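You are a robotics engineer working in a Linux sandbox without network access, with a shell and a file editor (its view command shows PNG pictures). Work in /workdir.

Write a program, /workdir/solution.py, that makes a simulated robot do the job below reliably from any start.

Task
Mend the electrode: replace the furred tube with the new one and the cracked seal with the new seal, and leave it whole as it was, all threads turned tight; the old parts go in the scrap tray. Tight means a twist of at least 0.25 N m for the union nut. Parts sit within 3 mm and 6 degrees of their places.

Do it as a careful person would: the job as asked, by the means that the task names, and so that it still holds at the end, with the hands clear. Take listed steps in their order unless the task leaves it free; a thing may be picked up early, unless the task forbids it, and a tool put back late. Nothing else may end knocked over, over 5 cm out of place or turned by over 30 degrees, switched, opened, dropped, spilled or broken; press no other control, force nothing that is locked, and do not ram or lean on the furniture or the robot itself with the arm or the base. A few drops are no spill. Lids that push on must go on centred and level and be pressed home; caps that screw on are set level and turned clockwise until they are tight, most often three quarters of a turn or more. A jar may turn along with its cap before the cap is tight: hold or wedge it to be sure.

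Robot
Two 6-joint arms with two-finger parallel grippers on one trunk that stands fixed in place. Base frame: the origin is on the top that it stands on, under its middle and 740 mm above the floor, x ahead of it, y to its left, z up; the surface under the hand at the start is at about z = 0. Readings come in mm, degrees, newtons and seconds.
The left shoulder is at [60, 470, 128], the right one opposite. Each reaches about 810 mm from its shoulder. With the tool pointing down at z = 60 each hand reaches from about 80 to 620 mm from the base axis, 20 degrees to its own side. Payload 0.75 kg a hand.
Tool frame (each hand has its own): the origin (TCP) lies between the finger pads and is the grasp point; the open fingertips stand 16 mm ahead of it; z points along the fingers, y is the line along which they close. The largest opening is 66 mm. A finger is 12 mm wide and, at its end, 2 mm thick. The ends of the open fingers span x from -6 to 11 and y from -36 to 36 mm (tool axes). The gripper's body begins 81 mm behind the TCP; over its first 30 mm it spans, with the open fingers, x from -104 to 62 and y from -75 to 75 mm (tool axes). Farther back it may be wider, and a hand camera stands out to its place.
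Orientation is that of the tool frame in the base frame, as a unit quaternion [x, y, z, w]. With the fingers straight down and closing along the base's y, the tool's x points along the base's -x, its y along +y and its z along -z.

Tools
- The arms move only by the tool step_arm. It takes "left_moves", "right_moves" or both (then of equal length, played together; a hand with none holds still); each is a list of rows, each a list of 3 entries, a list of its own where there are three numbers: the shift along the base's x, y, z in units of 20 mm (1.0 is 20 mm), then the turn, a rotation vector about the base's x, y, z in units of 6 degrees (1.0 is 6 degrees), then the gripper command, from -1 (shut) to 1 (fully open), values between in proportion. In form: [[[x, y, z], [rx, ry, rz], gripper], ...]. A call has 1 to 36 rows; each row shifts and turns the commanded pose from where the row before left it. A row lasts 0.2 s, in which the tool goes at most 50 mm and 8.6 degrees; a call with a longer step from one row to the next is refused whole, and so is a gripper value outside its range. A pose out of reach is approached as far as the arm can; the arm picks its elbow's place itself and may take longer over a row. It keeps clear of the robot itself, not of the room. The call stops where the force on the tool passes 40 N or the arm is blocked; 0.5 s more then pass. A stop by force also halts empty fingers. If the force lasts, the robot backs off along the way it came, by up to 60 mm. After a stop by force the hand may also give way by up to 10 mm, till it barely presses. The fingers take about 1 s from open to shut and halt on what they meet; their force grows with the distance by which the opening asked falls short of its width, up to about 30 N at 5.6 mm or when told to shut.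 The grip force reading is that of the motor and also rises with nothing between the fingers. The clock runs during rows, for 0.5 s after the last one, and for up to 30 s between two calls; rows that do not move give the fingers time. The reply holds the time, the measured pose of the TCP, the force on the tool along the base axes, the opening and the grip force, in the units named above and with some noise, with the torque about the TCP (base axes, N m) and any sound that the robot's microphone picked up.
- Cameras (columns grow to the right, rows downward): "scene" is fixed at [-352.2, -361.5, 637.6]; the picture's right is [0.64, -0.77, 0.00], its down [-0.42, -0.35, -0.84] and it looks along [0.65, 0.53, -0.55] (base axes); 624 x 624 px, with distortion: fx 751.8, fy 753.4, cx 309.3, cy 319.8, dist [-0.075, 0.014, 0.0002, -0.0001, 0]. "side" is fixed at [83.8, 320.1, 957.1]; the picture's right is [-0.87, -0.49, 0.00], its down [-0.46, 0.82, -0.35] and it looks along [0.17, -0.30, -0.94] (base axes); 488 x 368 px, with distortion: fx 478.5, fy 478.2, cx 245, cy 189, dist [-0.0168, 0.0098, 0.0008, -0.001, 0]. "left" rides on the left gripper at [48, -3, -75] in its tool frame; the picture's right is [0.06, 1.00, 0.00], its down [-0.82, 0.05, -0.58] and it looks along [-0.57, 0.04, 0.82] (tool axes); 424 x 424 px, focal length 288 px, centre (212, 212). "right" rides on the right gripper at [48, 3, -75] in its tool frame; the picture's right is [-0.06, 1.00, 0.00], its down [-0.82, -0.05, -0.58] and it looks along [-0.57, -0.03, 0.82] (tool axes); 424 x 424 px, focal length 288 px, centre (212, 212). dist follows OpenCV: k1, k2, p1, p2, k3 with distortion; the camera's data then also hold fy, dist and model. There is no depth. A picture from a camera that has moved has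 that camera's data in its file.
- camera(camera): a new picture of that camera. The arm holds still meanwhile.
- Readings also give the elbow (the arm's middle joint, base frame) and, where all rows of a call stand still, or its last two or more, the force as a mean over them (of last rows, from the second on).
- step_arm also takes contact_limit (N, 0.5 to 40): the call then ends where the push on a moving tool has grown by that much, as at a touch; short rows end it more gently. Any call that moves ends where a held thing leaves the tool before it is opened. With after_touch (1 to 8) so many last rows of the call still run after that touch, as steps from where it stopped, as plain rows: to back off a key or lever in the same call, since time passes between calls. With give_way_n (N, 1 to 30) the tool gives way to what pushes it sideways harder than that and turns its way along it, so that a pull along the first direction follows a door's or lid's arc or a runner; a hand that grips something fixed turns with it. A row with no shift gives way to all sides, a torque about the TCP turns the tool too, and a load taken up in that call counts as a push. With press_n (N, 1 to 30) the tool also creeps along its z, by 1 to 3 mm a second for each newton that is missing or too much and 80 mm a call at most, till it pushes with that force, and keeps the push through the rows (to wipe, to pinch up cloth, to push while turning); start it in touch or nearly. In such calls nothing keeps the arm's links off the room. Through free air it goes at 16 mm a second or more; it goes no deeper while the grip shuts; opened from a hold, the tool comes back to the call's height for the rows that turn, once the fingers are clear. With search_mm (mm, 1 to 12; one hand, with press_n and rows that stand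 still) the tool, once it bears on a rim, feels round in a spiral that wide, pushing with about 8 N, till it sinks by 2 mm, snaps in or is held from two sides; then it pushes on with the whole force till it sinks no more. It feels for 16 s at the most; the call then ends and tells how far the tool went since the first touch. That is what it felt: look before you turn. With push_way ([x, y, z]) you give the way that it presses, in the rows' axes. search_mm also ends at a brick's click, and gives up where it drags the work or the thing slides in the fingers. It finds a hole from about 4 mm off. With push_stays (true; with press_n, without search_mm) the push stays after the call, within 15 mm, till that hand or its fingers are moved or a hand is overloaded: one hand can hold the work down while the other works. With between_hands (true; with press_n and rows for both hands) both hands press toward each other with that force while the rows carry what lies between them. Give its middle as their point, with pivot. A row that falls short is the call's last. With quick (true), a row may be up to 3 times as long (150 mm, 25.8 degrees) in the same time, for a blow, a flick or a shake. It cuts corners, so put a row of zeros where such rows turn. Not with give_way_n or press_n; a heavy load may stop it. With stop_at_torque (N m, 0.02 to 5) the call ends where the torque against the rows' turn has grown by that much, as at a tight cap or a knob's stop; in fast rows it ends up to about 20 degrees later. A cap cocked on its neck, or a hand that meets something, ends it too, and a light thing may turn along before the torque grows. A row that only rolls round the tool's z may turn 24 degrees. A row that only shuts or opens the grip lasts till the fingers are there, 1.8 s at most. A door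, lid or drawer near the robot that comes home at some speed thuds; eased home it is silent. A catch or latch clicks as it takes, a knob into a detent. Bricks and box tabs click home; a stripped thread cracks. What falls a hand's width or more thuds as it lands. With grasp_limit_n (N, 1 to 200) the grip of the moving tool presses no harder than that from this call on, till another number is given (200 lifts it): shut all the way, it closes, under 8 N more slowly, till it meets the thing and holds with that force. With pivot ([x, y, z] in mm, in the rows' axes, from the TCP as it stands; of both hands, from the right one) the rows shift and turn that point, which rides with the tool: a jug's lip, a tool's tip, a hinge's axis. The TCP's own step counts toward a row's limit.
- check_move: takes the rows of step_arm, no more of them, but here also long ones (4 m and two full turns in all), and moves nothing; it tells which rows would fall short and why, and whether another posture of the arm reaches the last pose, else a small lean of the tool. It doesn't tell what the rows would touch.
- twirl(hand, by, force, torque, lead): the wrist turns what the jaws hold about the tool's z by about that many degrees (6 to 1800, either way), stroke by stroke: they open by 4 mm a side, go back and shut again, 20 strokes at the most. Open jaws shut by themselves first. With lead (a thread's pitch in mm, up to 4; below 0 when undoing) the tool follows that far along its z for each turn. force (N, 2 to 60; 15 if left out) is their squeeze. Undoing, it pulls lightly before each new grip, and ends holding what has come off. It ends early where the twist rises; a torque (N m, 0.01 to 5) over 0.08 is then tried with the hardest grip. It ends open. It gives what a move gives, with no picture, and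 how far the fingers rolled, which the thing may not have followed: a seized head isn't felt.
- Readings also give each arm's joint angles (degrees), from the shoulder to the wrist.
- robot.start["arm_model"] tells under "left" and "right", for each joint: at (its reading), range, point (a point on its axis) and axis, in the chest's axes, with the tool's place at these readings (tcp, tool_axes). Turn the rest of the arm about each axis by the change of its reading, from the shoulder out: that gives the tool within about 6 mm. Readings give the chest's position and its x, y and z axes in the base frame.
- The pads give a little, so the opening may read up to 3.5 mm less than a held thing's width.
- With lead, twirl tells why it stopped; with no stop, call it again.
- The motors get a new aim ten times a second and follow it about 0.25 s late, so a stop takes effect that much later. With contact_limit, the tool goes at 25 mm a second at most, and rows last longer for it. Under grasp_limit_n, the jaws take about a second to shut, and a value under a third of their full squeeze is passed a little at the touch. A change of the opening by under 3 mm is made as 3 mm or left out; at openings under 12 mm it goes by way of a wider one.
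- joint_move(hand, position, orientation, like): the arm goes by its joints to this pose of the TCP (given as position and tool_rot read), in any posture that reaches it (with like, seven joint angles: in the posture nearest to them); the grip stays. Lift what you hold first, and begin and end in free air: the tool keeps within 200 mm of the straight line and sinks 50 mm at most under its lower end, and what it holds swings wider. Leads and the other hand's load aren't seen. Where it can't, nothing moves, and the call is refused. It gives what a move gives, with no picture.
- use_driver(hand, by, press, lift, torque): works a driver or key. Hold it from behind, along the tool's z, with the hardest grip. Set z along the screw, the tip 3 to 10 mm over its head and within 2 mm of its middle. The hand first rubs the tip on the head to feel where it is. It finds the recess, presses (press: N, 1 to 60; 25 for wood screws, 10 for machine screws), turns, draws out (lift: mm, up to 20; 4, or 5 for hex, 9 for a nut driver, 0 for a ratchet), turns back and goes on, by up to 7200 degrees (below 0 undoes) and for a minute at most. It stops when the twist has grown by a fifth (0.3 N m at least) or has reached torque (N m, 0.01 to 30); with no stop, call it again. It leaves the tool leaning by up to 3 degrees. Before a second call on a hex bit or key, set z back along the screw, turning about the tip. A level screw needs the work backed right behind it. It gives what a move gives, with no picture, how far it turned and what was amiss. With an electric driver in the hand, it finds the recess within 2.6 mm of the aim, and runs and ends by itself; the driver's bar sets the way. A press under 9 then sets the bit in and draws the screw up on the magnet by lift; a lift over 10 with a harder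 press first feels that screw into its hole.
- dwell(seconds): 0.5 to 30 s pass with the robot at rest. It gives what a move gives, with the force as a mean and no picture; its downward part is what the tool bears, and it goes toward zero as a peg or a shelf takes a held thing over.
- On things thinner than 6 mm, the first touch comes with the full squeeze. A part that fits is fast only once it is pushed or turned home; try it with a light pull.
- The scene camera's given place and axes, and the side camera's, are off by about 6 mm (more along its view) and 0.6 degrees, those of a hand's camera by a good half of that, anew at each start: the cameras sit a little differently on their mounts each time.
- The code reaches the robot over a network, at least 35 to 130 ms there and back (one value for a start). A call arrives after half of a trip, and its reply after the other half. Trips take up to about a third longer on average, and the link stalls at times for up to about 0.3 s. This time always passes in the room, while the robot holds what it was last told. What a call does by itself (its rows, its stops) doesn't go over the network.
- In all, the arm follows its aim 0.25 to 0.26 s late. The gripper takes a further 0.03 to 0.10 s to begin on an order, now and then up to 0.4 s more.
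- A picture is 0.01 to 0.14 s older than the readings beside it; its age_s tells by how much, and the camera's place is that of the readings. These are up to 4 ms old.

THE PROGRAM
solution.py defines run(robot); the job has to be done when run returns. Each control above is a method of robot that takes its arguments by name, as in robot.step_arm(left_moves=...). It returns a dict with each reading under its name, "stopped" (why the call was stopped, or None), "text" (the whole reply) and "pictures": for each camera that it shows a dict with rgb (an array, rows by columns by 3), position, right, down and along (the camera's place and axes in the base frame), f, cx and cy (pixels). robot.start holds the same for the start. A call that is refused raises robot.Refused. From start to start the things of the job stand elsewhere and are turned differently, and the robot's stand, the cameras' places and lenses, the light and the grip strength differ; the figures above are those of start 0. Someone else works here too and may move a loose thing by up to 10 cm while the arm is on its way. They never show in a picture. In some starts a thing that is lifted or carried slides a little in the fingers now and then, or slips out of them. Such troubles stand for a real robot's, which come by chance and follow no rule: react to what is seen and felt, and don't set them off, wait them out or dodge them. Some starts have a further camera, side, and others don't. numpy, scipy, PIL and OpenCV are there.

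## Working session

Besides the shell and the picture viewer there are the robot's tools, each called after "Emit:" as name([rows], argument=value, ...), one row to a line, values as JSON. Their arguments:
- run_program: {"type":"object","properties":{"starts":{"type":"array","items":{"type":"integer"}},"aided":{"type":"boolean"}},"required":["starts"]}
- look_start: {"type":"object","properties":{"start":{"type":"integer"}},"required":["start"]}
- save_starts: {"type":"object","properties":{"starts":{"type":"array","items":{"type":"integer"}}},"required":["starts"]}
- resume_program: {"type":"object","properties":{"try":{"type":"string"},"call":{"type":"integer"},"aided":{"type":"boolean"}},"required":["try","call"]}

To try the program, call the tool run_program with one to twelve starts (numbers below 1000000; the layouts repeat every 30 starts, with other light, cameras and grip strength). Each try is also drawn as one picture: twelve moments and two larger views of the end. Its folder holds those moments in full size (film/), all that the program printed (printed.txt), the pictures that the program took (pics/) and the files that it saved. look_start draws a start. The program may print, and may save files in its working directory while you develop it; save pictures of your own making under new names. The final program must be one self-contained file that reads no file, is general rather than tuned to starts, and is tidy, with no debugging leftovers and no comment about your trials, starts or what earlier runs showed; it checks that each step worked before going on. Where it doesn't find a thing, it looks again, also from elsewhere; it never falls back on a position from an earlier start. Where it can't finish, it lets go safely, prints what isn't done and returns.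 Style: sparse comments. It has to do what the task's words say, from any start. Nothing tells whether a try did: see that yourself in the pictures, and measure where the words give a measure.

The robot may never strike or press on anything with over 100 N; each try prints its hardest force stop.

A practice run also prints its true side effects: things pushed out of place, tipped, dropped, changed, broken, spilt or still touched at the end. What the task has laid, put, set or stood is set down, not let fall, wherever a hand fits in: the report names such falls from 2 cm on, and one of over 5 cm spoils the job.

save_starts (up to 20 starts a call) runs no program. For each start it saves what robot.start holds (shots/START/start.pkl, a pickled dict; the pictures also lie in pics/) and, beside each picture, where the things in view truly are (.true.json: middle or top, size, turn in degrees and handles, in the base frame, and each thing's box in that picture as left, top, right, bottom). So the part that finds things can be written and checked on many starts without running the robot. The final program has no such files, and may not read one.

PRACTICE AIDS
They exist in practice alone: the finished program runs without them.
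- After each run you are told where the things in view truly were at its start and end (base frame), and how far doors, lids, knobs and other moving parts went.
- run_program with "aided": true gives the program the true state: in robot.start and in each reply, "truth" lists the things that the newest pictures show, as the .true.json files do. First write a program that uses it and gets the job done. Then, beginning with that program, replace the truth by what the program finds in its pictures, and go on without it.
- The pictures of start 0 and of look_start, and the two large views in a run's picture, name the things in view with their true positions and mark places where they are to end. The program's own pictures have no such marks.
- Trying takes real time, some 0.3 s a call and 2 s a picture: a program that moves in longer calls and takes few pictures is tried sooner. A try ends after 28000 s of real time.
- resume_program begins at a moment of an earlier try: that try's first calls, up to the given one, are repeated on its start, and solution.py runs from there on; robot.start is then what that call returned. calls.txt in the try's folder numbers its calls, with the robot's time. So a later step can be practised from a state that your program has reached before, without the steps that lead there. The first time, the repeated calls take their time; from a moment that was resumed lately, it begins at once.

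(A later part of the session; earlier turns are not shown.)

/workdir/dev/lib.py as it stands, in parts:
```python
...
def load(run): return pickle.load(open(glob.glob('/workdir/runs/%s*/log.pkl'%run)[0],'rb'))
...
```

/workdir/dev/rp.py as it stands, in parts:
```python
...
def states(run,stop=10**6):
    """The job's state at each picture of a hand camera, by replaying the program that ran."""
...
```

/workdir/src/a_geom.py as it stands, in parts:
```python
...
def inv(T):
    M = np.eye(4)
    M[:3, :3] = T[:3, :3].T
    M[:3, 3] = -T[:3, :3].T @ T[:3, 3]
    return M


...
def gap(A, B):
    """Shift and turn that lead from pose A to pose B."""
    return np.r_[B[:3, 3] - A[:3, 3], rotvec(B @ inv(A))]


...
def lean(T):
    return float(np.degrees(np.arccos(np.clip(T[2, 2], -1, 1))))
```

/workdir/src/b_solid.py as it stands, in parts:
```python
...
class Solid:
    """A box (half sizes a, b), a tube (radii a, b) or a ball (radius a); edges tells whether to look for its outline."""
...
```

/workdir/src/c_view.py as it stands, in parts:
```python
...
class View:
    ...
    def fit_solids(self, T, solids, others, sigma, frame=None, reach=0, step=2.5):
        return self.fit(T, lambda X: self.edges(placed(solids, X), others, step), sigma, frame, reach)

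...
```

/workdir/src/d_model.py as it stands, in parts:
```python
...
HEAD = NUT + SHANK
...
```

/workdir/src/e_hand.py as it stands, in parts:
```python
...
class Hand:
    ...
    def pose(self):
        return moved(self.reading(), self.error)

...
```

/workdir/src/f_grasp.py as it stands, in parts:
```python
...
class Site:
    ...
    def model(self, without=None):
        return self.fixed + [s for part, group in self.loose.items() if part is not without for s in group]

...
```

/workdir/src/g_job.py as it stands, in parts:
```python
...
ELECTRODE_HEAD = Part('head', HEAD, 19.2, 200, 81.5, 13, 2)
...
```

```bash
cd /workdir && cat dev/rp.py dev/tr.py dev/lib.py dev/ed.py mont.py; d=$(ls -d runs/027_*83*); grep -v '^ ' $d/notes.txt | cut -c1-200 | head -50
```

```text
from lib import *
class Stop(BaseException): pass
class Replay:
    class Refused(Exception): pass
    def __init__(s,log,stop): s.log,s.i,s.stop=log,0,stop; s.start=log[0][2]; s.last=s.start
    def __getattr__(s,name):
        def f(**kw):
            if name=='camera':
                s.i+=1
                while s.i<len(s.log) and s.log[s.i][0]!='camera':
                    s.i+=1
            elif s.i+1<len(s.log) and s.log[s.i+1][0]!='camera': s.i+=1
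            else: return s.last
            if s.i>s.stop or s.i>=len(s.log): raise Stop()
            r=s.log[s.i][2]
            if name!='camera': s.last=r
            return r
        return f
def old(run):
    """Namespace of the program as it ran."""
    src=open(glob.glob('/workdir/runs/%s*/solution.py'%run)[0]).read().replace('DRAW=True','DRAW=False')
    ns={'__name__':'old'}; exec(compile(src,'old','exec'),ns); return ns
def states(run,stop=10**6):
    """The job's state at each picture of a hand camera, by replaying the program that ran."""
    import copy
    ns=old(run); log=load(run); R=Replay(log,stop); out={}; jobs=[]
    J=ns['Job']; init=J.__init__
    def keep(self,robot): init(self,robot); jobs.append(self)
    J.__init__=keep
    look=ns['Hand'].look
    def look2(self):
        v=look(self)
        if jobs:
            job=jobs[0]; link=job.link; robot=link.robot; link.robot=None
            out[R.i]=(copy.deepcopy(job,{id(link.last):link.last}),copy.deepcopy(v)); link.robot=robot
        return v
    ns['Hand'].look=look2
    cwd=os.getcwd(); os.chdir('/tmp')
    try: ns['run'](R)
    except Stop: pass
    os.chdir(cwd)
    return out,ns
def renew(job,v):
    """Gives the objects the classes of the present code."""
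    v.__class__=View; job.__class__=Job
    for h in job.hands: h.__class__=Hand
    for n in ('holder','stand','rest','tray'):
        s=getattr(job,n); s.__class__=Site
        for x in s.fixed+[y for g in s.loose.values() for y in g]: x.__class__=Solid
    if job.held: job.held.__class__=Grasp
    return job,v
from lib import *
np.set_printoptions(precision=1,suppress=True,linewidth=250)
run,name,a,b=sys.argv[1],sys.argv[2],int(sys.argv[3]),int(sys.argv[4])
log=load(run)
class RB: start=log[0][2]
link=Link(RB); L=Hand(link,name); cmd=L.reading()
for i,(n,kw,r) in enumerate(log[1:b+1],1):
    if 'left_position' in r: link.last=r
    for row in kw.get(name+'_moves',[]): cmd=moved(cmd,np.r_[np.array(row[0])*20,np.array(row[1])*6])
    if n=='joint_move' and kw['hand']==name: cmd=pose(kw['position'],Rot.from_quat(kw['orientation']).as_rotvec(degrees=True))
    if r.get('stopped') or 'out of reach' in r['text']: cmd=L.reading()
    if i>=a:
        q=L.joints(L.reading())
        if n=='camera': print(i,'camera',kw['camera'])
        else: print(i,len(kw.get(name+'_moves',[])),L.reading()[:3,3],'q',q,'e',np.array2string(L.joints(cmd)-q,precision=2),'F',np.array(L.read('ft_force')),L.width(),L.read('grasp_force'),[(t['name'][-5:],t['centre'],t['tilt']) for t in r.get('truth',[]) if 'centre' in t and any(k in t['name'] for k in sys.argv[5:])],r.get('stopped') or '',[l for l in extra(r) if 'stops so far' not in l] or '')
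import glob,pickle,sys,os
for _f in sorted(glob.glob('/workdir/src/*.py')): exec(compile(open(_f).read(),_f,'exec'))
exec(open('/workdir/dev/dbg.py').read())
View.fit_solids=_fs
def tile(ims, cols, out='/workdir/v/m.png'):
    h = max(i.shape[0] for i in ims); w = max(i.shape[1] for i in ims)
    cols = min(cols, len(ims))
    W = np.zeros((h * ((len(ims) + cols - 1) // cols), w * cols, 3), np.uint8)
    for k, i in enumerate(ims): W[k // cols * h:k // cols * h + i.shape[0], k % cols * w:k % cols * w + i.shape[1]] = i
    cv2.imwrite(out, W)
def load(run): return pickle.load(open(glob.glob('/workdir/runs/%s*/log.pkl'%run)[0],'rb'))
def fmask(v):
    m=np.zeros((424,424),np.uint8)
    cv2.fillPoly(m,[np.array([(0,190),(135,130),(140,190),(65,424),(0,424)]),np.array([(424,175),(285,130),(280,195),(360,424),(424,424)])],1)
    v.blind=m>0
def scatter(x,y,c=None,title='',size=(480,400)):
    im=np.full((size[1],size[0],3),255,np.uint8)
    (x0,x1),(y0,y1)=np.percentile(x,[0.5,99.5]),np.percentile(y,[0.5,99.5])
    c=np.zeros(len(x)) if c is None else (c-c.min())/(np.ptp(c)+1e-9)
    col=cv2.applyColorMap((c*255).astype(np.uint8)[:,None],cv2.COLORMAP_JET)[:,0]
    px=lambda a,b:(int(30+(a-x0)/(x1-x0)*(size[0]-40)),int(size[1]-25-(b-y0)/(y1-y0)*(size[1]-50)))
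    cv2.line(im,px(0,y0),px(0,y1),(0,0,0)); cv2.line(im,px(x0,0),px(x1,0),(0,0,0))
    for a,b,k in zip(x,y,col): cv2.circle(im,px(a,b),1,k.tolist(),-1)
    cv2.putText(im,'%s x %.2f..%.2f y %.2f..%.2f'%(title,x0,x1,y0,y1),(5,15),0,0.5,(0,0,0))
    return im
class Ed:
    def __init__(s,p): s.p='/workdir/src/'+p; s.s=open(s.p).read()
    def __call__(s,a,b):
        assert s.s.count(a)==1,(s.s.count(a),a)
        s.s=s.s.replace(a,b); open(s.p,'w').write(s.s)
import sys
from PIL import Image, ImageDraw
def mont(files,out,cols=3,size=None,crop=None):
    ims=[Image.open(f).convert('RGB') for f in files]
    if crop: ims=[i.crop(crop) for i in ims]
    if size: ims=[i.resize((size,int(size*i.size[1]/i.size[0])),Image.LANCZOS) for i in ims]
    w=max(i.size[0] for i in ims);h=max(i.size[1] for i in ims)
    cols=min(cols,len(ims))
    W=Image.new('RGB',(w*cols,h*((len(ims)+cols-1)//cols)))
    for k,i in enumerate(ims):
        ImageDraw.Draw(i).text((3,3),files[k].split('/')[-1],fill=(255,255,0))
        W.paste(i,((k%cols)*w,(k//cols)*h))
    W.save(out)
if __name__=='__main__':
    mont(sys.argv[3:],'v/m.png',int(sys.argv[1]),int(sys.argv[2]) or None)
0 ===== survey 0.0
6 find holder 0.84
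6 find stand 0.83
6 find tray 0.85
6 find rest 0.93
8 first rest 0.83 318.45 [25.53, -14.5, 0.0]
11 sight rest 2 0.79 236.91 [0.03, 0.11, -2.58, -1.99, 5.65, 1.03]  tube[140, -112, 49] t0 seal[140, -162, 17] t0 nut[160, 50, 91] t0
11 ===== undo_nut 15.7
14 first holder 0.84 251.63 [-0.75, -33.34, 0.0]
16 sight holder 2 0.9 191.81 [0.9, 2.99, 0.77, 0.73, 5.05, 0.71]  tube[140, -112, 49] t0 seal[140, -162, 17] t0 nut[160, 50, 91] t0
18 sight holder 2 0.82 157.37 [1.3, 3.33, 0.41, 0.77, 5.01, 2.04]  tube[140, -112, 49] t0 seal[140, -162, 17] t0 nut[160, 50, 91] t0
45 sight holder 2 0.73 120.94 [3.31, 3.42, -0.73, 0.64, 5.26, 2.25]  tube[140, -112, 49] t0 seal[140, -162, 17] t0 nut[160, 50, 98] t0
45 spot union nut 0.61 96.18 [-0.02, 0.01, 72.76] 0.09 tube[140, -112, 49] t0 seal[140, -162, 17] t0 nut[160, 50, 98] t0
45 nut 6.76 nut[160, 50, 98] t0
45 ===== park_head 88.0
49 sight holder g 0.86 118.1 [2.12, 3.54, -1.74, 0.63, 5.34, 2.21]  tube[140, -112, 49] t0 seal[140, -162, 17] t0 nut[160, 50, 98] t0
52 sight holder g 0.85 106.65 [2.16, 3.55, -1.17, 0.64, 5.3, 2.22]  tube[140, -112, 49] t0 seal[140, -162, 17] t0 nut[160, 50, 98] t0
52 spot union nut 0.63 88.91 [-0.03, -0.03, 72.78] 0.01 tube[140, -112, 49] t0 seal[140, -162, 17] t0 nut[160, 50, 98] t0
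52 nut 6.78 nut[160, 50, 98] t0
54 sight holder g 0.85 109.14 [2.68, 3.53, -1.34, 0.63, 5.3, 2.22]  tube[140, -112, 49] t0 seal[140, -162, 17] t0 nut[160, 50, 98] t0
57 took head 19.6 10.5 [-0.2, 0.2, -1.33, 0.06, 0.12, 0.1] tube[140, -112, 49] t0 seal[140, -162, 17] t0 nut[160, 50, 98] t0
64 held 1 0.84 [-0.75, -0.4, 0.22, 0.01, -0.65, -0.0]
64 sight rest 2 0.88 122.63 [-0.67, -0.15, -2.56, -1.73, 6.19, 1.16] [-5.75, 6.46, 58.66] shank[244, 289, 105] t1
66 held 1 0.84 [-0.05, 0.01, -0.04, -0.02, -0.06, 0.0]
66 sight rest g 0.8 105.99 [0.44, 1.05, -2.62, -1.73, 6.2, 1.25] [1.49, 1.69, 29.54] shank[251, 284, 76] t1
69 held 1 0.84 [-0.0, -0.04, 0.03, 0.02, 0.0, -0.0]
69 sight rest g 0.86 112.3 [-0.18, 1.21, -2.92, -1.74, 6.2, 1.27] [-0.0, 0.2, 29.3] shank[250, 282, 76] t2
70 lower [0.03, -1.48, 25.09] 0.12 [3.6, -7.1, -1.5] shank[250, 281, 72] t2
71 lower [-0.72, -0.07, 21.29] 0.19 [0.7, -4.5, 0.0] shank[249, 283, 68] t1
72 lower [-0.09, -0.6, 17.39] 0.17 [-1.1, -0.1, 0.6] shank[250, 282, 64] t1
73 lower [-1.04, -0.21, 15.49] 0.32 [-1.9, -2.5, 1.4] shank[249, 283, 62] t1
74 lower [-0.0, 0.03, 12.09] 0.3 [0.3, -2.0, 2.3] shank[250, 283, 59] t1
75 lower [0.22, -0.13, 9.09] 0.21 [-1.3, -1.2, 2.4] shank[250, 283, 56] t1
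76 lower [0.73, -0.45, 6.39] 0.35 [-1.6, -2.1, 5.5] shank[250, 283, 53] t1
81 sight rest 2 0.7 145.37 [-1.35, 0.89, -1.7, -1.88, 5.95, 2.02]  tube[140, -112, 49] t0 seal[140, -162, 17] t0 nut[251, 283, 31] t0
81 spot head 0.96 117.74 [-1.04, 0.0, 7.63] 1.26 tube[140, -112, 49] t0 seal[140, -162, 17] t0 nut[251, 283, 31] t0
81 ===== scrap_tube 125.9
85 first holder 0.88 354.95 [4.57, 5.84, 0.0]
87 sight holder 2 0.81 296.62 [-3.37, -6.9, 1.24, 0.45, 1.33, -5.79]  tube[140, -112, 49] t0 seal[140, -162, 17] t0 nut[251, 283, 31] t0
89 sight holder 2 0.81 263.22 [-2.62, -6.8, 0.94, 0.32, 1.41, -5.88]  tube[140, -112, 49] t0 seal[140, -162, 17] t0 nut[251, 283, 31] t0
94 took furred tube 7.7 19.5 [-0.26, -1.18, -0.2, 0.03, 0.2, 0.01] tube[140, -112, 49] t0 seal[140, -162, 17] t0 nut[251, 283, 31] t0
100 tray 0.8 [275.87, -165.58, 0.0] tray[270, -150, 13] t0
103 tray 0.77 [275.29, -166.71, 0.0] tray[270, -150, 13] t0
108 laid 15.03 7.7 [254.18, -181.9, 30.54] [252.73, -184.29, 27.78] tray[274, -142, 13] t0 tube[264, -158, 17] t78
115 tray 0.79 [279.96, -160.66, 0.0] tray[274, -143, 13] t0
115 litter 756.0 0.0 1.1100000143051147 0.03 tray[274, -143, 13] t0 tube[263, -157, 9] t90 seal[160, 50, 85] t0
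115 ===== scrap_seal 175.9
118 sight holder 2 0.82 325.76 [-3.02, -6.77, 1.18, 0.44, 1.41, -5.82]  tube[140, -112, 49] t0 seal[140, -162, 17] t0 nut[251, 283, 31] t0
120 sight holder 2 0.78 282.9 [-2.62, -6.89, 0.83, 0.26, 1.43, -5.89]  tube[140, -112, 49] t0 seal[140, -162, 17] t0 nut[251, 283, 31] t0
124 took cracked seal 33.9 7.1 [0.05, 0.3, -0.36, 0.47, -0.32, -0.11] tube[140, -112, 49] t0 seal[140, -162, 17] t0 nut[251, 283, 31] t0
```

```bash
cd /workdir && d=$(ls -d runs/027_*83*); ls $d | grep -E 'fit_0(064|222|224|235|293|295)_' | head -30; python mont.py 3 560 $(ls $d/fit_0064_* | head -1) $(ls $d/fit_0222_* | head -1) $(ls $d/fit_0224_* | head -1) $(ls $d/fit_0224_* | tail -1) $(ls $d/fit_0293_* | head -1) $(ls $d/fit_0293_* | tail -1)
```

```text
fit_0064_113.jpg
fit_0064_114.jpg
fit_0064_115.jpg
fit_0222_281.jpg
fit_0222_282.jpg
fit_0222_283.jpg
fit_0224_284.jpg
fit_0224_285.jpg
fit_0224_286.jpg
fit_0235_287.jpg
fit_0235_288.jpg
fit_0235_289.jpg
fit_0235_290.jpg
fit_0235_291.jpg
fit_0293_319.jpg
fit_0293_320.jpg
fit_0293_321.jpg
fit_0295_322.jpg
fit_0295_323.jpg
fit_0295_324.jpg
fit_0295_325.jpg
fit_0295_326.jpg
fit_0295_327.jpg
fit_0295_328.jpg
fit_0295_329.jpg
fit_0295_330.jpg
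fit_0295_331.jpg
fit_0295_332.jpg
fit_0295_333.jpg
fit_0295_334.jpg
```

View /workdir/v/m.png

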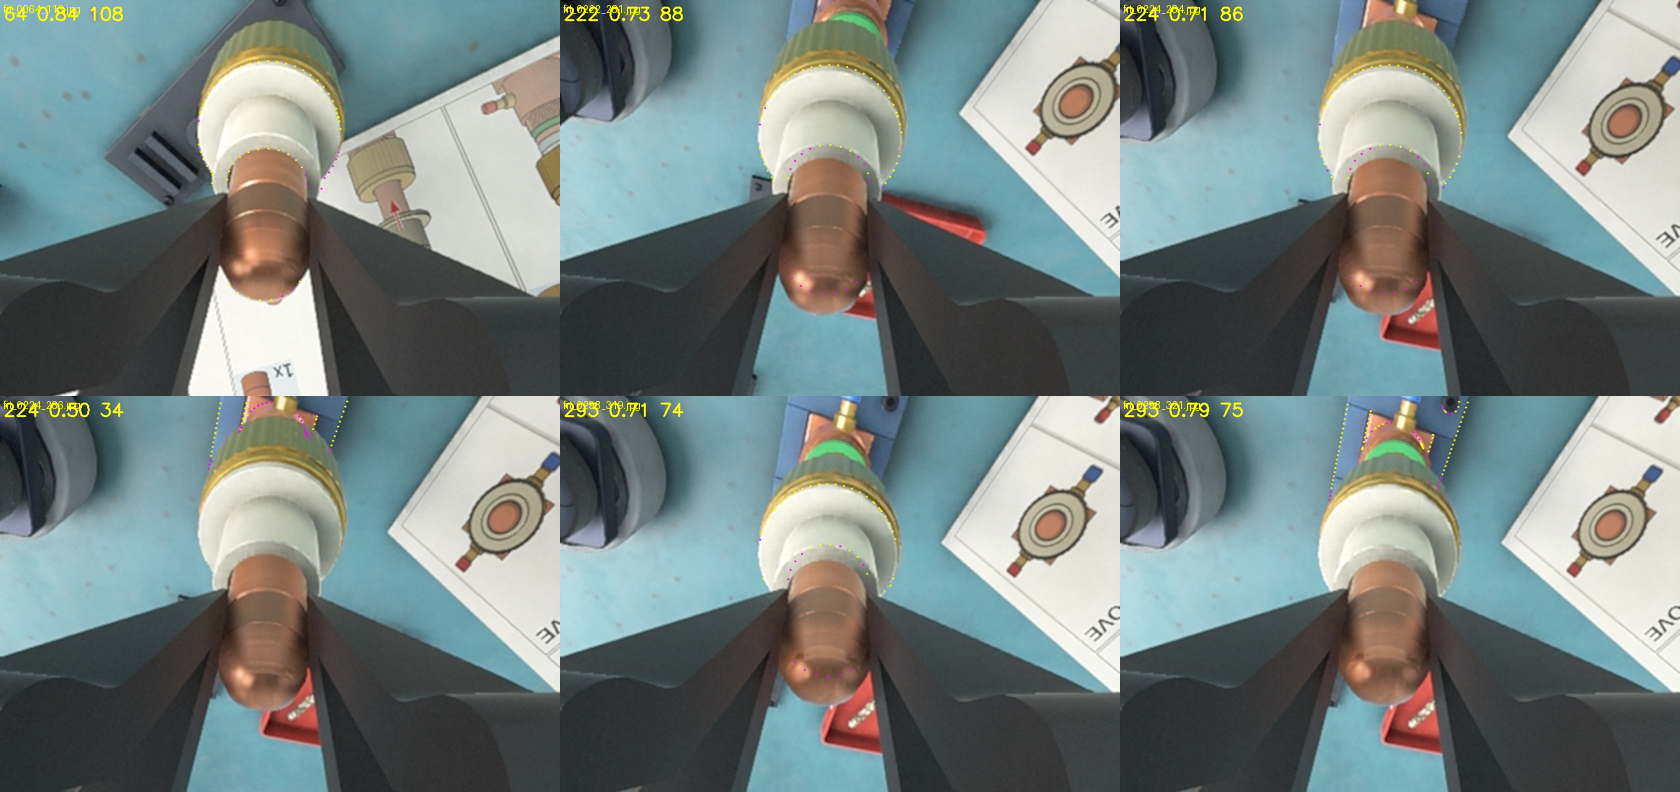

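```bash
cd /workdir/dev && nproc && cat > mkset.py <<'E'
from rp import *
from multiprocessing import Pool
def one(run):
    import pickle as pk
    try: S,ns=states(run)
    except Exception as e: print(run,e); return
    log=load(run); out={}
    for c,(job,v) in S.items():
        hand=job.active
        if hand is None: continue
        tr={t['name']:t for t in log[c][2].get('truth',[]) if 'centre' in t}
        d=dict(run=run,call=c,rgb=v.rgb,K=v.K,T=v.T,blind=v.blind,reading=v.reading,mount=hand.mount,error=hand.error,hand=hand.name,truth=tr,
               held=job.held.part.name if job.held else None,G=job.held.G if job.held else None,
               sites={n:(getattr(job,n).T,[(s.kind,s.T,s.a,s.b,s.h,s.colour,s.edges) for s in getattr(job,n).model()],getattr(job,n).errors.get(hand)) for n in ('holder','stand','rest','tray')})
        out[c]=d
    pk.dump(out,open('/workdir/sets/%s.pkl'%run,'wb'))
    return len(out)
os.makedirs('/workdir/sets',exist_ok=True)
runs=sorted(os.path.basename(d) for p in sys.argv[1:] for d in glob.glob('/workdir/runs/%s_*'%p))
with Pool(4) as P: print(P.map(one,runs,1))
E
time OMP_NUM_THREADS=1 python mkset.py 026 027
```

```text
2
Still running in the background as job /tmp/bash_jobs.1000/5c55c98cbee1 (pid 6568).
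```

```bash
cd /workdir; ls -la sets; ps aux | grep mkset | head; free -g
```

```text
total 840524
drwxr-xr-x  2 agent agent     4096 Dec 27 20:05 .
drwxr-xr-x 11 agent agent     4096 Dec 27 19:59 ..
-rw-r--r--  1 agent agent 37930376 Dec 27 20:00 026_start1.pkl
-rw-r--r--  1 agent agent 36464868 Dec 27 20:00 026_start63.pkl
-rw-r--r--  1 agent agent 37924665 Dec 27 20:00 026_start66.pkl
-rw-r--r--  1 agent agent 36465458 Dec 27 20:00 026_start67.pkl
-rw-r--r--  1 agent agent 36465612 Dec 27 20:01 026_start72.pkl
-rw-r--r--  1 agent agent 39380819 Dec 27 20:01 026_start74.pkl
-rw-r--r--  1 agent agent 36471569 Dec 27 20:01 026_start75.pkl
-rw-r--r--  1 agent agent 37924322 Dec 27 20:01 026_start76.pkl
-rw-r--r--  1 agent agent 37198429 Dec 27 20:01 026_start77.pkl
-rw-r--r--  1 agent agent 37193926 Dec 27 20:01 026_start78.pkl
-rw-r--r--  1 agent agent 37930758 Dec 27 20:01 026_start80.pkl
-rw-r--r--  1 agent agent 40121102 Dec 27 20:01 026_start82.pkl
-rw-r--r--  1 agent agent 40109466 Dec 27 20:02 027_start64.pkl
-rw-r--r--  1 agent agent 35739562 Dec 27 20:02 027_start69.pkl
-rw-r--r--  1 agent agent 37201332 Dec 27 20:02 027_start79.pkl
-rw-r--r--  1 agent agent 43032471 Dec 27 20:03 027_start80.pkl
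-rw-r--r--  1 agent agent 36465463 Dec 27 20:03 027_start81.pkl
-rw-r--r--  1 agent agent 41565289 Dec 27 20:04 027_start83.pkl
-rw-r--r--  1 agent agent 37923735 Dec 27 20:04 027_start85.pkl
-rw-r--r--  1 agent agent 37201500 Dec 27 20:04 027_start86.pkl
-rw-r--r--  1 agent agent 37200663 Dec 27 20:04 027_start87.pkl
-rw-r--r--  1 agent agent 38653651 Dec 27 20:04 027_start88.pkl
-rw-r--r--  1 agent agent 24074235 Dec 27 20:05 027_start89.pkl
agent     6891  0.0  0.0   4320  2660 ?        S    20:16   0:00 grep mkset
               total        used        free      shared  buff/cache   available
Mem:               3           3           0           0           0           0
Swap:              0           0           0
```

```bash
kill -- -$(cat /tmp/bash_jobs.1000/5c55c98cbee1/pid); cd /workdir/dev && cat > sets.py <<'E'
from lib import *
def mkview(d):
    v=View.__new__(View); v.K=d['K']; v.rgb=d['rgb']; v.img=cv2.GaussianBlur(d['rgb'].astype(np.float32),(0,0),0.6); v.T=d['T']; v.blind=d['blind']; v.reading=d['reading']
    return v
def each(pat='*'):
    for f in sorted(glob.glob('/workdir/sets/%s.pkl'%pat)):
        for c,d in pickle.load(open(f,'rb')).items(): yield d
def site(d,n):
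    T,S,e=d['sites'][n]; return T,[Solid(*s) for s in S],e
E
cat > t_head.py <<'E'
from sets import *
np.set_printoptions(precision=1,suppress=True,linewidth=200)
last=None
for d in each():
    if d['held']!='head': last=None; continue
    if last: continue
    last=True
    v=mkview(d); C=inv(d['mount']); pad=pose(ELECTRODE_HEAD.pad); fits=[]
    for slide,swing in itertools.product((0,3,-3,6,-6),(0,5,-5,10,-10)):
        G=pad@pose(rv=(0,swing,0))@inv(pad)@d['G']@pose((0,0,-slide))
        fits.append(v.fit_solids(C@G,HEAD,[],(3,1,3,1.5,5,0.5),frame=C@pad,step=1.2))
    def desc(f):
        G=d['mount']@f[0]; W=v.T@f[0]
        return '%.2f %3d %s lean %.1f'%(f[1],f[2],gap(d['G'],G)[[0,2,4]],lean(W))
    best=max(fits,key=lambda f:f[1])
    tilt=[t['tilt'] for n,t in d['truth'].items() if 'shank' in n]
    print(d['run'],d['call'],'|',desc(fits[0]),'|',desc(best),'| true',tilt, sum(abs(gap(best[0],f[0])[3:]).max()<1 for f in fits))
E
time python t_head.py
```

```text
026_start1 68 | 0.91 120 [-1.1 -0.8 -0.4] lean 0.9 | 0.93 122 [-1.1 -0.7 -0.4] lean 0.9 | true [1] 19
026_start1 243 | 0.89 117 [-0.7 -0.2 -0.7] lean 0.3 | 0.89 118 [-0.8 -0.1 -0.7] lean 0.3 | true [1] 14
026_start63 65 | 0.94 123 [-1.   0.3 -1.1] lean 0.4 | 0.94 123 [-0.9  0.3 -1. ] lean 0.3 | true [1] 23
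026_start63 232 | 0.86 109 [ 0.1 -0.1  0.3] lean 1.2 | 0.91 116 [ 0.1 -0.2  0.3] lean 1.2 | true [1] 18
026_start66 64 | 0.88 117 [-0.1 -0.3 -0.1] lean 0.8 | 0.94 125 [ 0.2 -0.7  0.1] lean 0.9 | true [1] 20
026_start66 230 | 0.86 113 [-0.7  0.4 -0.2] lean 0.5 | 0.86 113 [-0.6  0.3 -0.2] lean 0.5 | true [0] 15
026_start67 67 | 0.94 118 [-2.6 -0.2 -1.5] lean 0.9 | 0.94 118 [-2.6 -0.2 -1.5] lean 0.9 | true [1] 19
026_start67 228 | 0.90 118 [-1.  -0.2 -0.6] lean 0.6 | 0.90 120 [-1.  -0.2 -0.6] lean 0.6 | true [1] 14
026_start72 69 | 0.91 115 [ 0.1 -0.  -0.5] lean 0.3 | 0.91 116 [ 0.2  0.1 -0.5] lean 0.3 | true [0] 24
026_start72 234 | 0.89 111 [-1.   0.4 -0.5] lean 0.4 | 0.90 112 [-1.   0.5 -0.4] lean 0.4 | true [0] 15
026_start74 66 | 0.88 126 [-3.   0.4 -2.4] lean 1.6 | 0.93 131 [-3.1  0.3 -2.5] lean 1.6 | true [2] 13
026_start74 245 | 0.84 121 [-1.7  0.8 -1.4] lean 0.0 | 0.89 126 [-1.6  0.4 -1.2] lean 0.2 | true [0] 15
026_start75 66 | 0.93 114 [-2.   0.7 -1.1] lean 0.4 | 0.93 115 [-2.2  0.4 -1.4] lean 0.6 | true [1] 17
026_start75 221 | 0.91 112 [-1.9  0.5 -1.4] lean 0.7 | 0.91 113 [-1.9  0.5 -1.4] lean 0.7 | true [1] 14
026_start76 64 | 0.82 103 [-0.7 -0.9 -0.6] lean 0.3 | 0.82 103 [-0.7 -0.9 -0.6] lean 0.3 | true [1] 16
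026_start76 240 | 0.93 118 [-1.6  0.6 -1. ] lean 0.2 | 0.93 118 [-1.6  0.6 -1. ] lean 0.2 | true [0] 13
026_start77 67 | 0.97 124 [-1.3 -0.2 -0.9] lean 0.3 | 0.99 127 [-1.3 -0.2 -0.9] lean 0.3 | true [1] 21
026_start77 228 | 0.88 114 [-1.2  0.6 -0.5] lean 1.1 | 0.89 115 [-1.2  0.6 -0.5] lean 1.1 | true [1] 18
026_start78 67 | 0.85 104 [-14.6   2.9 -10. ] lean 9.7 | 0.90 109 [-14.5   2.8  -9.9] lean 9.7 | true [10] 11
026_start78 228 | 0.76 110 [-1.   0.5 -0.6] lean 0.7 | 0.79 114 [-0.9  1.  -0.4] lean 0.7 | true [0] 15
026_start80 68 | 0.89 105 [-1.8  0.1 -1.1] lean 0.9 | 0.89 106 [-1.9  0.  -1.2] lean 1.0 | true [6] 19
026_start82 90 | 0.93 116 [-1.8 -0.6 -0.9] lean 0.2 | 0.93 116 [-1.8 -0.5 -0.8] lean 0.2 | true [1] 20
026_start82 276 | 0.87 110 [-0.4  0.9 -0.3] lean 1.0 | 0.88 112 [-0.4  1.  -0.3] lean 1.1 | true [1] 15
027_start64 68 | 0.97 118 [-2.5  0.6 -1.6] lean 1.0 | 0.97 118 [-2.5  0.6 -1.6] lean 1.0 | true [1] 20
027_start64 241 | 0.91 116 [ 0.1 -1.1  1.7] lean 2.7 | 0.91 116 [ 0.1 -1.1  1.6] lean 2.6 | true [2] 13
027_start69 66 | 0.97 128 [-1.6 -0.3 -0.8] lean 0.2 | 0.98 129 [-1.6 -0.4 -0.9] lean 0.3 | true [1] 17
027_start69 222 | 0.94 123 [-1.1 -0.3 -0.8] lean 0.7 | 0.94 124 [-1.1 -0.4 -0.8] lean 0.7 | true [0] 19
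027_start79 65 | 0.79 109 [-0.4  0.1 -0.4] lean 0.2 | 0.81 112 [-0.4 -0.1 -0.4] lean 0.2 | true [0] 18
027_start79 231 | 0.86 119 [-0.1  0.6  0.3] lean 1.2 | 0.91 125 [0.1 0.3 0.5] lean 1.4 | true [1] 18
027_start80 68 | 0.93 113 [-1.8  0.2 -1.3] lean 0.9 | 0.94 114 [-1.9  0.2 -1.3] lean 1.0 | true [1] 21
027_start80 239 | 0.83 106 [-0.5  0.4 -0.4] lean 0.5 | 0.87 112 [-0.3  0.3 -0.1] lean 0.6 | true [1] 17
027_start81 65 | 0.96 121 [-1.5 -0.1 -0.4] lean 0.5 | 0.96 121 [-1.4 -0.1 -0.3] lean 0.5 | true [1] 19
027_start81 228 | 0.88 111 [ 0.4  0.6 -0.1] lean 0.9 | 0.88 111 [0.5 0.6 0. ] lean 1.0 | true [1] 14
027_start83 64 | 0.84 108 [-0.8  0.2 -0.6] lean 0.2 | 0.84 108 [-0.7  0.3 -0.6] lean 0.2 | true [1] 19
027_start83 222 | 0.73  88 [-5.9  1.5 -5.1] lean 3.9 | 0.92 118 [-0.6 -0.6  1.4] lean 2.7 | true [2] 10
027_start85 64 | 0.77 100 [-0.3 -1.4 -0.1] lean 0.6 | 0.78 102 [-0.5 -1.9 -0.5] lean 0.3 | true [0] 19
027_start85 244 | 0.89 115 [ 0.3 -0.1 -0. ] lean 0.9 | 0.90 116 [ 0.3 -0.1 -0.1] lean 0.9 | true [1] 14
027_start86 66 | 0.98 119 [-2.7  0.2 -1.8] lean 1.8 | 0.98 119 [-2.7  0.2 -1.8] lean 1.8 | true [2] 19
027_start86 247 | 0.91 113 [-0.9  0.9 -0.4] lean 0.8 | 0.92 113 [-1.   0.8 -0.5] lean 0.7 | true [1] 11
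027_start87 65 | 0.96 125 [-2.2 -0.3 -1.6] lean 0.9 | 0.96 125 [-2.2 -0.4 -1.6] lean 1.0 | true [1] 18
027_start87 243 | 0.89 118 [-1.4  0.4 -1.1] lean 0.5 | 0.90 120 [-1.3  0.5 -1.1] lean 0.4 | true [0] 10
027_start88 66 | 0.86 107 [-1.4 -0.7 -0.8] lean 0.3 | 0.87 107 [-1.4 -0.6 -0.7] lean 0.3 | true [0] 19
027_start88 230 | 0.90 110 [-2.6  0.3 -1.6] lean 0.7 | 0.90 109 [-2.6  0.3 -1.6] lean 0.7 | true [1] 15
027_start89 68 | 0.87 113 [-1.8  0.5 -1. ] lean 0.4 | 0.91 117 [-1.6  0.1 -0.8] lean 0.2 | true [1] 14
real	0m21.253s
user	0m20.816s
sys	0m0.464s
```

```bash
cd /workdir && for d in runs/027_*; do echo $d; grep -v '^ ' $d/notes.txt | awk '/===== return_head/{f=1} /===== tighten/{f=0} f' | grep -E 'sight holder|RETRY|SEARCH|AGAIN' | cut -c1-125 | head -8; done
```

```text
runs/027_start64
241 sight holder g 0.79 47.35 [1.8, 1.84, 3.29, -0.63, 3.64, 1.57] [-3.69, 5.71, 138.43] shank[207, 52, 184] t2
243 sight holder g 0.66 44.95 [2.63, 0.36, 2.96, -0.63, 3.65, 1.55] [0.58, -0.46, 120.07] shank[211, 49, 167] t1
249 sight holder g 0.66 40.91 [2.22, 0.69, 2.95, -0.64, 3.65, 1.56] [-0.39, 0.52, 129.81] shank[210, 50, 176] t1
258 sight holder g 0.7 57.07 [3.28, -0.05, 2.17, -0.63, 3.64, 1.56] [1.02, -1.43, 90.23] shank[211, 49, 138] t0
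262 sight holder g 0.82 51.04 [3.14, 1.3, 2.8, -0.64, 3.64, 1.57] [-0.67, 1.55, 91.67] shank[209, 51, 139] t0
266 sight holder g 0.79 55.97 [2.87, -0.34, 2.21, -0.64, 3.64, 1.57] [-0.74, -1.97, 90.15] shank[209, 49, 137] t0
269 sight holder g 0.82 50.91 [3.06, 0.08, 2.31, -0.64, 3.64, 1.57] [0.05, 0.86, 89.92] shank[210, 51, 137] t0
287 sight holder g 0.79 105.13 [2.95, -0.51, 2.36, -0.63, 3.52, 1.57]  tube[210, 50, 83] t0 seal[211, 50, 85] t0 nut[210, 50,
runs/027_start69
222 sight holder g 0.84 104.15 [-0.03, -1.11, -0.01, -0.07, 0.58, 0.49] [-3.32, 1.88, 141.01] shank[257, 101, 187] t0
224 sight holder g 0.85 91.87 [-0.37, -0.61, 0.04, -0.06, 0.56, 0.47] [-1.47, -0.96, 127.48] shank[260, 98, 174] t1
226 sight holder g 0.89 96.37 [-0.32, -0.7, 0.36, -0.07, 0.56, 0.5] [-0.45, 0.24, 129.79] shank[260, 99, 176] t1
233 sight holder g 0.86 84.39 [0.02, -0.84, 0.07, -0.05, 0.55, 0.47] [-0.15, -0.53, 90.29] shank[260, 99, 137] t0
234 sight holder g 0.85 83.42 [-0.01, -0.92, 0.32, -0.06, 0.55, 0.48] [-0.17, -0.62, 90.54] shank[260, 99, 137] t0
253 sight holder 2 0.83 157.57 [0.48, -0.61, -0.02, -0.12, 0.64, 0.37]  tube[260, 100, 83] t0 seal[260, 100, 85] t0 nut[260, 
runs/027_start79
231 sight holder g 0.9 100.6 [-1.31, -0.51, 0.11, 0.29, 0.07, 0.29] [-2.89, 3.21, 138.82] shank[209, 103, 184] t1
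233 sight holder g 0.92 103.52 [-1.02, -0.16, -0.05, 0.29, 0.07, 0.29] [0.73, 1.97, 127.67] shank[213, 102, 173] t0
237 sight holder g 0.88 91.42 [-1.01, -0.67, -0.77, 0.29, 0.07, 0.28] [-0.63, -0.01, 129.92] shank[211, 100, 176] t1
243 sight holder g 0.9 94.66 [-0.69, 0.06, -1.08, 0.28, 0.07, 0.3] [-0.05, 0.57, 87.69] shank[211, 101, 135] t0
245 sight holder g 0.9 102.79 [-0.5, -0.1, -0.87, 0.28, 0.07, 0.31] [0.6, 0.14, 91.43] shank[212, 100, 139] t0
257 sight holder 2 0.83 166.9 [-0.24, 0.78, -1.35, 0.07, 0.1, 0.44]  tube[210, 100, 83] t0 seal[210, 99, 85] t0 nut[210, 100,
runs/027_start80
239 sight holder g 0.65 33.88 [-12.7, -8.06, -12.3, 5.52, -4.81, -5.17] [-1.42, 3.76, 132.58] shank[160, 153, 184] t1
241 sight holder g 0.76 42.58 [-12.28, -8.44, -14.41, 5.52, -4.81, -5.18] [0.73, 1.61, 127.81] shank[161, 150, 181] t1
245 sight holder g 0.81 46.3 [-13.14, -8.32, -14.41, 5.52, -4.79, -5.19] [-0.38, -0.74, 130.04] shank[161, 149, 183] t1
249 RETRY the head does not go over the tube tube[158, 149, 82] t4 seal[161, 149, 85] t0 shank[160, 149, 171] t2 guard[160, 1
253 sight holder g 0.8 36.19 [-12.98, -13.19, -13.17, 5.51, -4.8, -5.17] [-1.28, 2.88, 132.32] shank[161, 156, 184] t3
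255 sight holder g 0.77 36.87 [-12.04, -13.28, -15.32, 5.52, -4.81, -5.17] [2.28, 2.7, 126.4] shank[163, 158, 180] t1
265 sight holder g 0.89 34.57 [-12.46, -13.69, -15.47, 5.52, -4.81, -5.18] [0.09, -0.1, 130.47] shank[161, 155, 185] t1
275 sight holder g 0.65 58.21 [-13.69, -12.16, -12.37, 5.52, -4.81, -5.18] [0.62, -5.14, 92.76] shank[162, 152, 144] t4
runs/027_start81
228 sight holder g 0.76 73.54 [-1.35, -2.98, 0.68, -1.47, -0.51, -0.13] [-2.35, 2.49, 136.58] shank[209, 52, 185] t1
230 sight holder g 0.76 70.06 [-1.08, -2.84, 1.7, -1.47, -0.52, -0.12] [-1.26, -0.31, 131.81] shank[210, 50, 179] t0
235 sight holder g 0.77 69.42 [-1.18, -3.11, 2.22, -1.47, -0.51, -0.11] [-0.0, 0.11, 130.51] shank[211, 50, 177] t1
242 sight holder g 0.83 77.91 [-1.42, -3.71, 1.49, -1.47, -0.52, -0.13] [-0.25, -0.39, 90.47] shank[210, 50, 138] t0
243 sight holder g 0.8 76.34 [-1.44, -3.76, 1.58, -1.47, -0.51, -0.13] [-0.27, -0.45, 90.59] shank[210, 50, 138] t0
260 sight holder 2 0.84 145.58 [-1.51, -3.7, 1.8, -1.36, -0.54, -0.16]  tube[210, 50, 83] t0 seal[210, 50, 85] t0 nut[210, 50
runs/027_start83
222 sight holder g 0.59 33.28 [0.99, 3.48, -0.55, 0.64, 5.27, 2.25] [-5.82, -2.9, 136.96] shank[154, 50, 185] t2
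224 sight holder g 0.5 34.28 [2.03, 3.46, 0.77, 0.64, 5.26, 2.24] [1.14, -0.59, 127.74] shank[161, 49, 175] t7
235 sight holder g 0.55 30.97 [1.63, -3.1, 0.67, 0.63, 5.27, 2.24] [-0.73, -6.42, 130.09] shank[160, 50, 177] t7
241 sight holder g 0.69 37.09 [1.63, 2.92, 0.76, 0.65, 5.27, 2.25] [-0.73, 6.04, 132.03] shank[159, 57, 178] t7
246 sight holder g 0.53 30.47 [1.69, -3.02, 0.43, 0.63, 5.27, 2.25] [-0.4, -5.88, 130.82] shank[160, 52, 178] t6
249 RETRY the head does not go over the tube tube[160, 51, 82] t2 seal[160, 50, 85] t0 shank[159, 56, 172] t5 guard[159, 55, 
253 sight holder g 0.52 32.78 [1.59, 3.66, 0.05, 0.64, 5.27, 2.24] [-3.7, 1.61, 138.89] shank[156, 51, 186] t7
255 sight holder g 0.63 37.07 [1.84, -2.11, 0.28, 0.63, 5.27, 2.24] [-0.6, -6.61, 131.26] shank[159, 49, 178] t7
runs/027_start84
240 sight holder g 0.76 60.59 [-0.33, -0.66, 3.57, 0.81, 2.36, 0.97] [-3.38, 7.12, 138.47] shank[158, 6, 186] t2
242 sight holder g 0.75 57.82 [-0.26, -0.7, 3.15, 0.81, 2.36, 0.97] [1.44, 1.5, 125.71] shank[162, 1, 173] t1
244 sight holder g 0.76 53.8 [0.37, -0.92, 3.19, 0.8, 2.36, 0.97] [0.22, 0.2, 130.65] shank[161, 1, 179] t0
250 sight holder g 0.76 54.22 [0.21, -0.61, 3.01, 0.8, 2.36, 0.98] [0.07, 0.69, 86.88] shank[160, 0, 135] t0
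253 sight holder g 0.81 59.02 [0.06, -0.43, 3.47, 0.8, 2.36, 0.99] [0.01, 0.77, 90.21] shank[160, 0, 137] t0
263 sight holder 2 0.78 140.45 [-0.29, -0.58, 3.8, 0.36, 2.26, 0.77]  tube[160, 0, 83] t0 seal[160, 0, 85] t0 nut[160, 0, 98]
runs/027_start85
244 sight holder g 0.81 52.37 [-1.46, -4.32, 4.49, -2.07, 1.7, 0.4] [-1.7, 4.3, 138.73] shank[158, 53, 184] t1
246 sight holder g 0.84 59.94 [-1.68, -4.22, 4.13, -2.07, 1.71, 0.4] [-0.31, 2.11, 127.58] shank[160, 51, 173] t1
256 sight holder g 0.85 51.81 [-1.97, -4.17, 4.98, -2.06, 1.7, 0.4] [-0.34, -0.08, 131.42] shank[160, 49, 176] t1
263 sight holder g 0.91 52.05 [-1.74, -4.99, 3.69, -2.06, 1.68, 0.41] [0.06, 0.62, 86.02] shank[160, 50, 132] t1
266 sight holder g 0.8 51.29 [-1.84, -5.05, 3.8, -2.07, 1.69, 0.4] [-0.06, -0.61, 91.41] shank[160, 49, 137] t1
281 sight holder 2 0.88 133.71 [-2.35, -5.27, 2.64, -1.88, 1.55, 0.25]  tube[160, 50, 83] t0 seal[160, 50, 85] t0 nut[160, 50
runs/027_start86
247 sight holder g 0.9 56.44 [2.9, -2.62, 1.51, 0.46, 3.41, 0.79] [-2.54, 4.19, 140.36] shank[205, 105, 186] t1
249 sight holder g 0.83 58.0 [2.84, -3.08, 1.26, 0.46, 3.41, 0.79] [-2.02, 0.97, 128.82] shank[205, 103, 175] t1
254 sight holder g 0.84 60.47 [2.44, -2.97, 0.86, 0.46, 3.41, 0.79] [-0.25, 0.0, 130.73] shank[207, 102, 177] t1
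262 sight holder g 0.78 72.23 [2.05, -2.0, 0.87, 0.45, 3.4, 0.8] [1.22, -2.8, 91.21] shank[208, 101, 137] t4
266 sight holder g 0.84 72.52 [1.9, -2.77, 0.46, 0.46, 3.42, 0.78] [0.15, -1.01, 90.52] shank[208, 101, 137] t1
280 sight holder g 0.56 76.57 [1.96, -2.76, -0.15, 0.48, 3.35, 0.78]  tube[210, 100, 83] t0 seal[210, 100, 85] t0 nut[210, 10
runs/027_start87
243 sight holder g 0.81 75.66 [-0.08, 3.91, 0.09, 1.72, 2.7, 1.13] [-3.03, 0.82, 140.47] shank[208, 102, 186] t0
245 sight holder g 0.91 82.12 [0.62, 3.89, -0.07, 1.72, 2.7, 1.13] [0.69, -0.05, 127.36] shank[212, 100, 173] t1
248 sight holder g 0.93 77.14 [0.17, 3.57, 0.36, 1.72, 2.71, 1.13] [-0.92, -0.16, 131.33] shank[211, 100, 176] t1
254 sight holder g 0.96 87.76 [0.95, 3.88, -0.65, 1.72, 2.71, 1.15] [1.8, 1.76, 89.47] shank[212, 102, 135] t0
259 sight holder g 0.92 89.68 [1.32, 3.43, -0.79, 1.72, 2.71, 1.16] [0.67, -0.96, 91.37] shank[211, 100, 137] t1
273 sight holder 2 0.84 152.92 [2.05, 3.77, -1.72, 1.78, 2.76, 1.23]  tube[210, 100, 83] t0 seal[211, 100, 85] t0 nut[210, 10
runs/027_start88
230 sight holder g 0.86 71.97 [1.35, 6.11, 4.73, -3.64, -0.85, 0.37] [-1.9, 2.35, 138.4] shank[259, 51, 184] t1
232 sight holder g 0.92 81.69 [1.22, 5.36, 4.15, -3.64, -0.85, 0.35] [-0.27, -0.73, 123.67] shank[261, 48, 170] t1
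234 sight holder g 0.79 70.71 [1.09, 5.62, 4.03, -3.65, -0.84, 0.35] [-0.76, 0.43, 130.48] shank[260, 49, 177] t2
239 sight holder g 0.9 78.23 [1.26, 4.62, 3.94, -3.64, -0.85, 0.35] [0.1, -0.5, 83.48] shank[261, 48, 130] t2
248 sight holder g 0.91 83.57 [1.2, 4.63, 3.91, -3.64, -0.85, 0.37] [0.83, -0.89, 91.04] shank[262, 49, 138] t1
251 sight holder g 0.85 75.63 [1.33, 4.52, 3.9, -3.64, -0.85, 0.35] [-0.35, -0.13, 91.5] shank[261, 49, 138] t1
263 sight holder 2 0.9 127.53 [1.56, 4.06, 4.32, -3.29, -1.19, 0.47]  tube[260, 50, 83] t0 seal[261, 50, 85] t0 nut[260, 50, 
runs/027_start89
```

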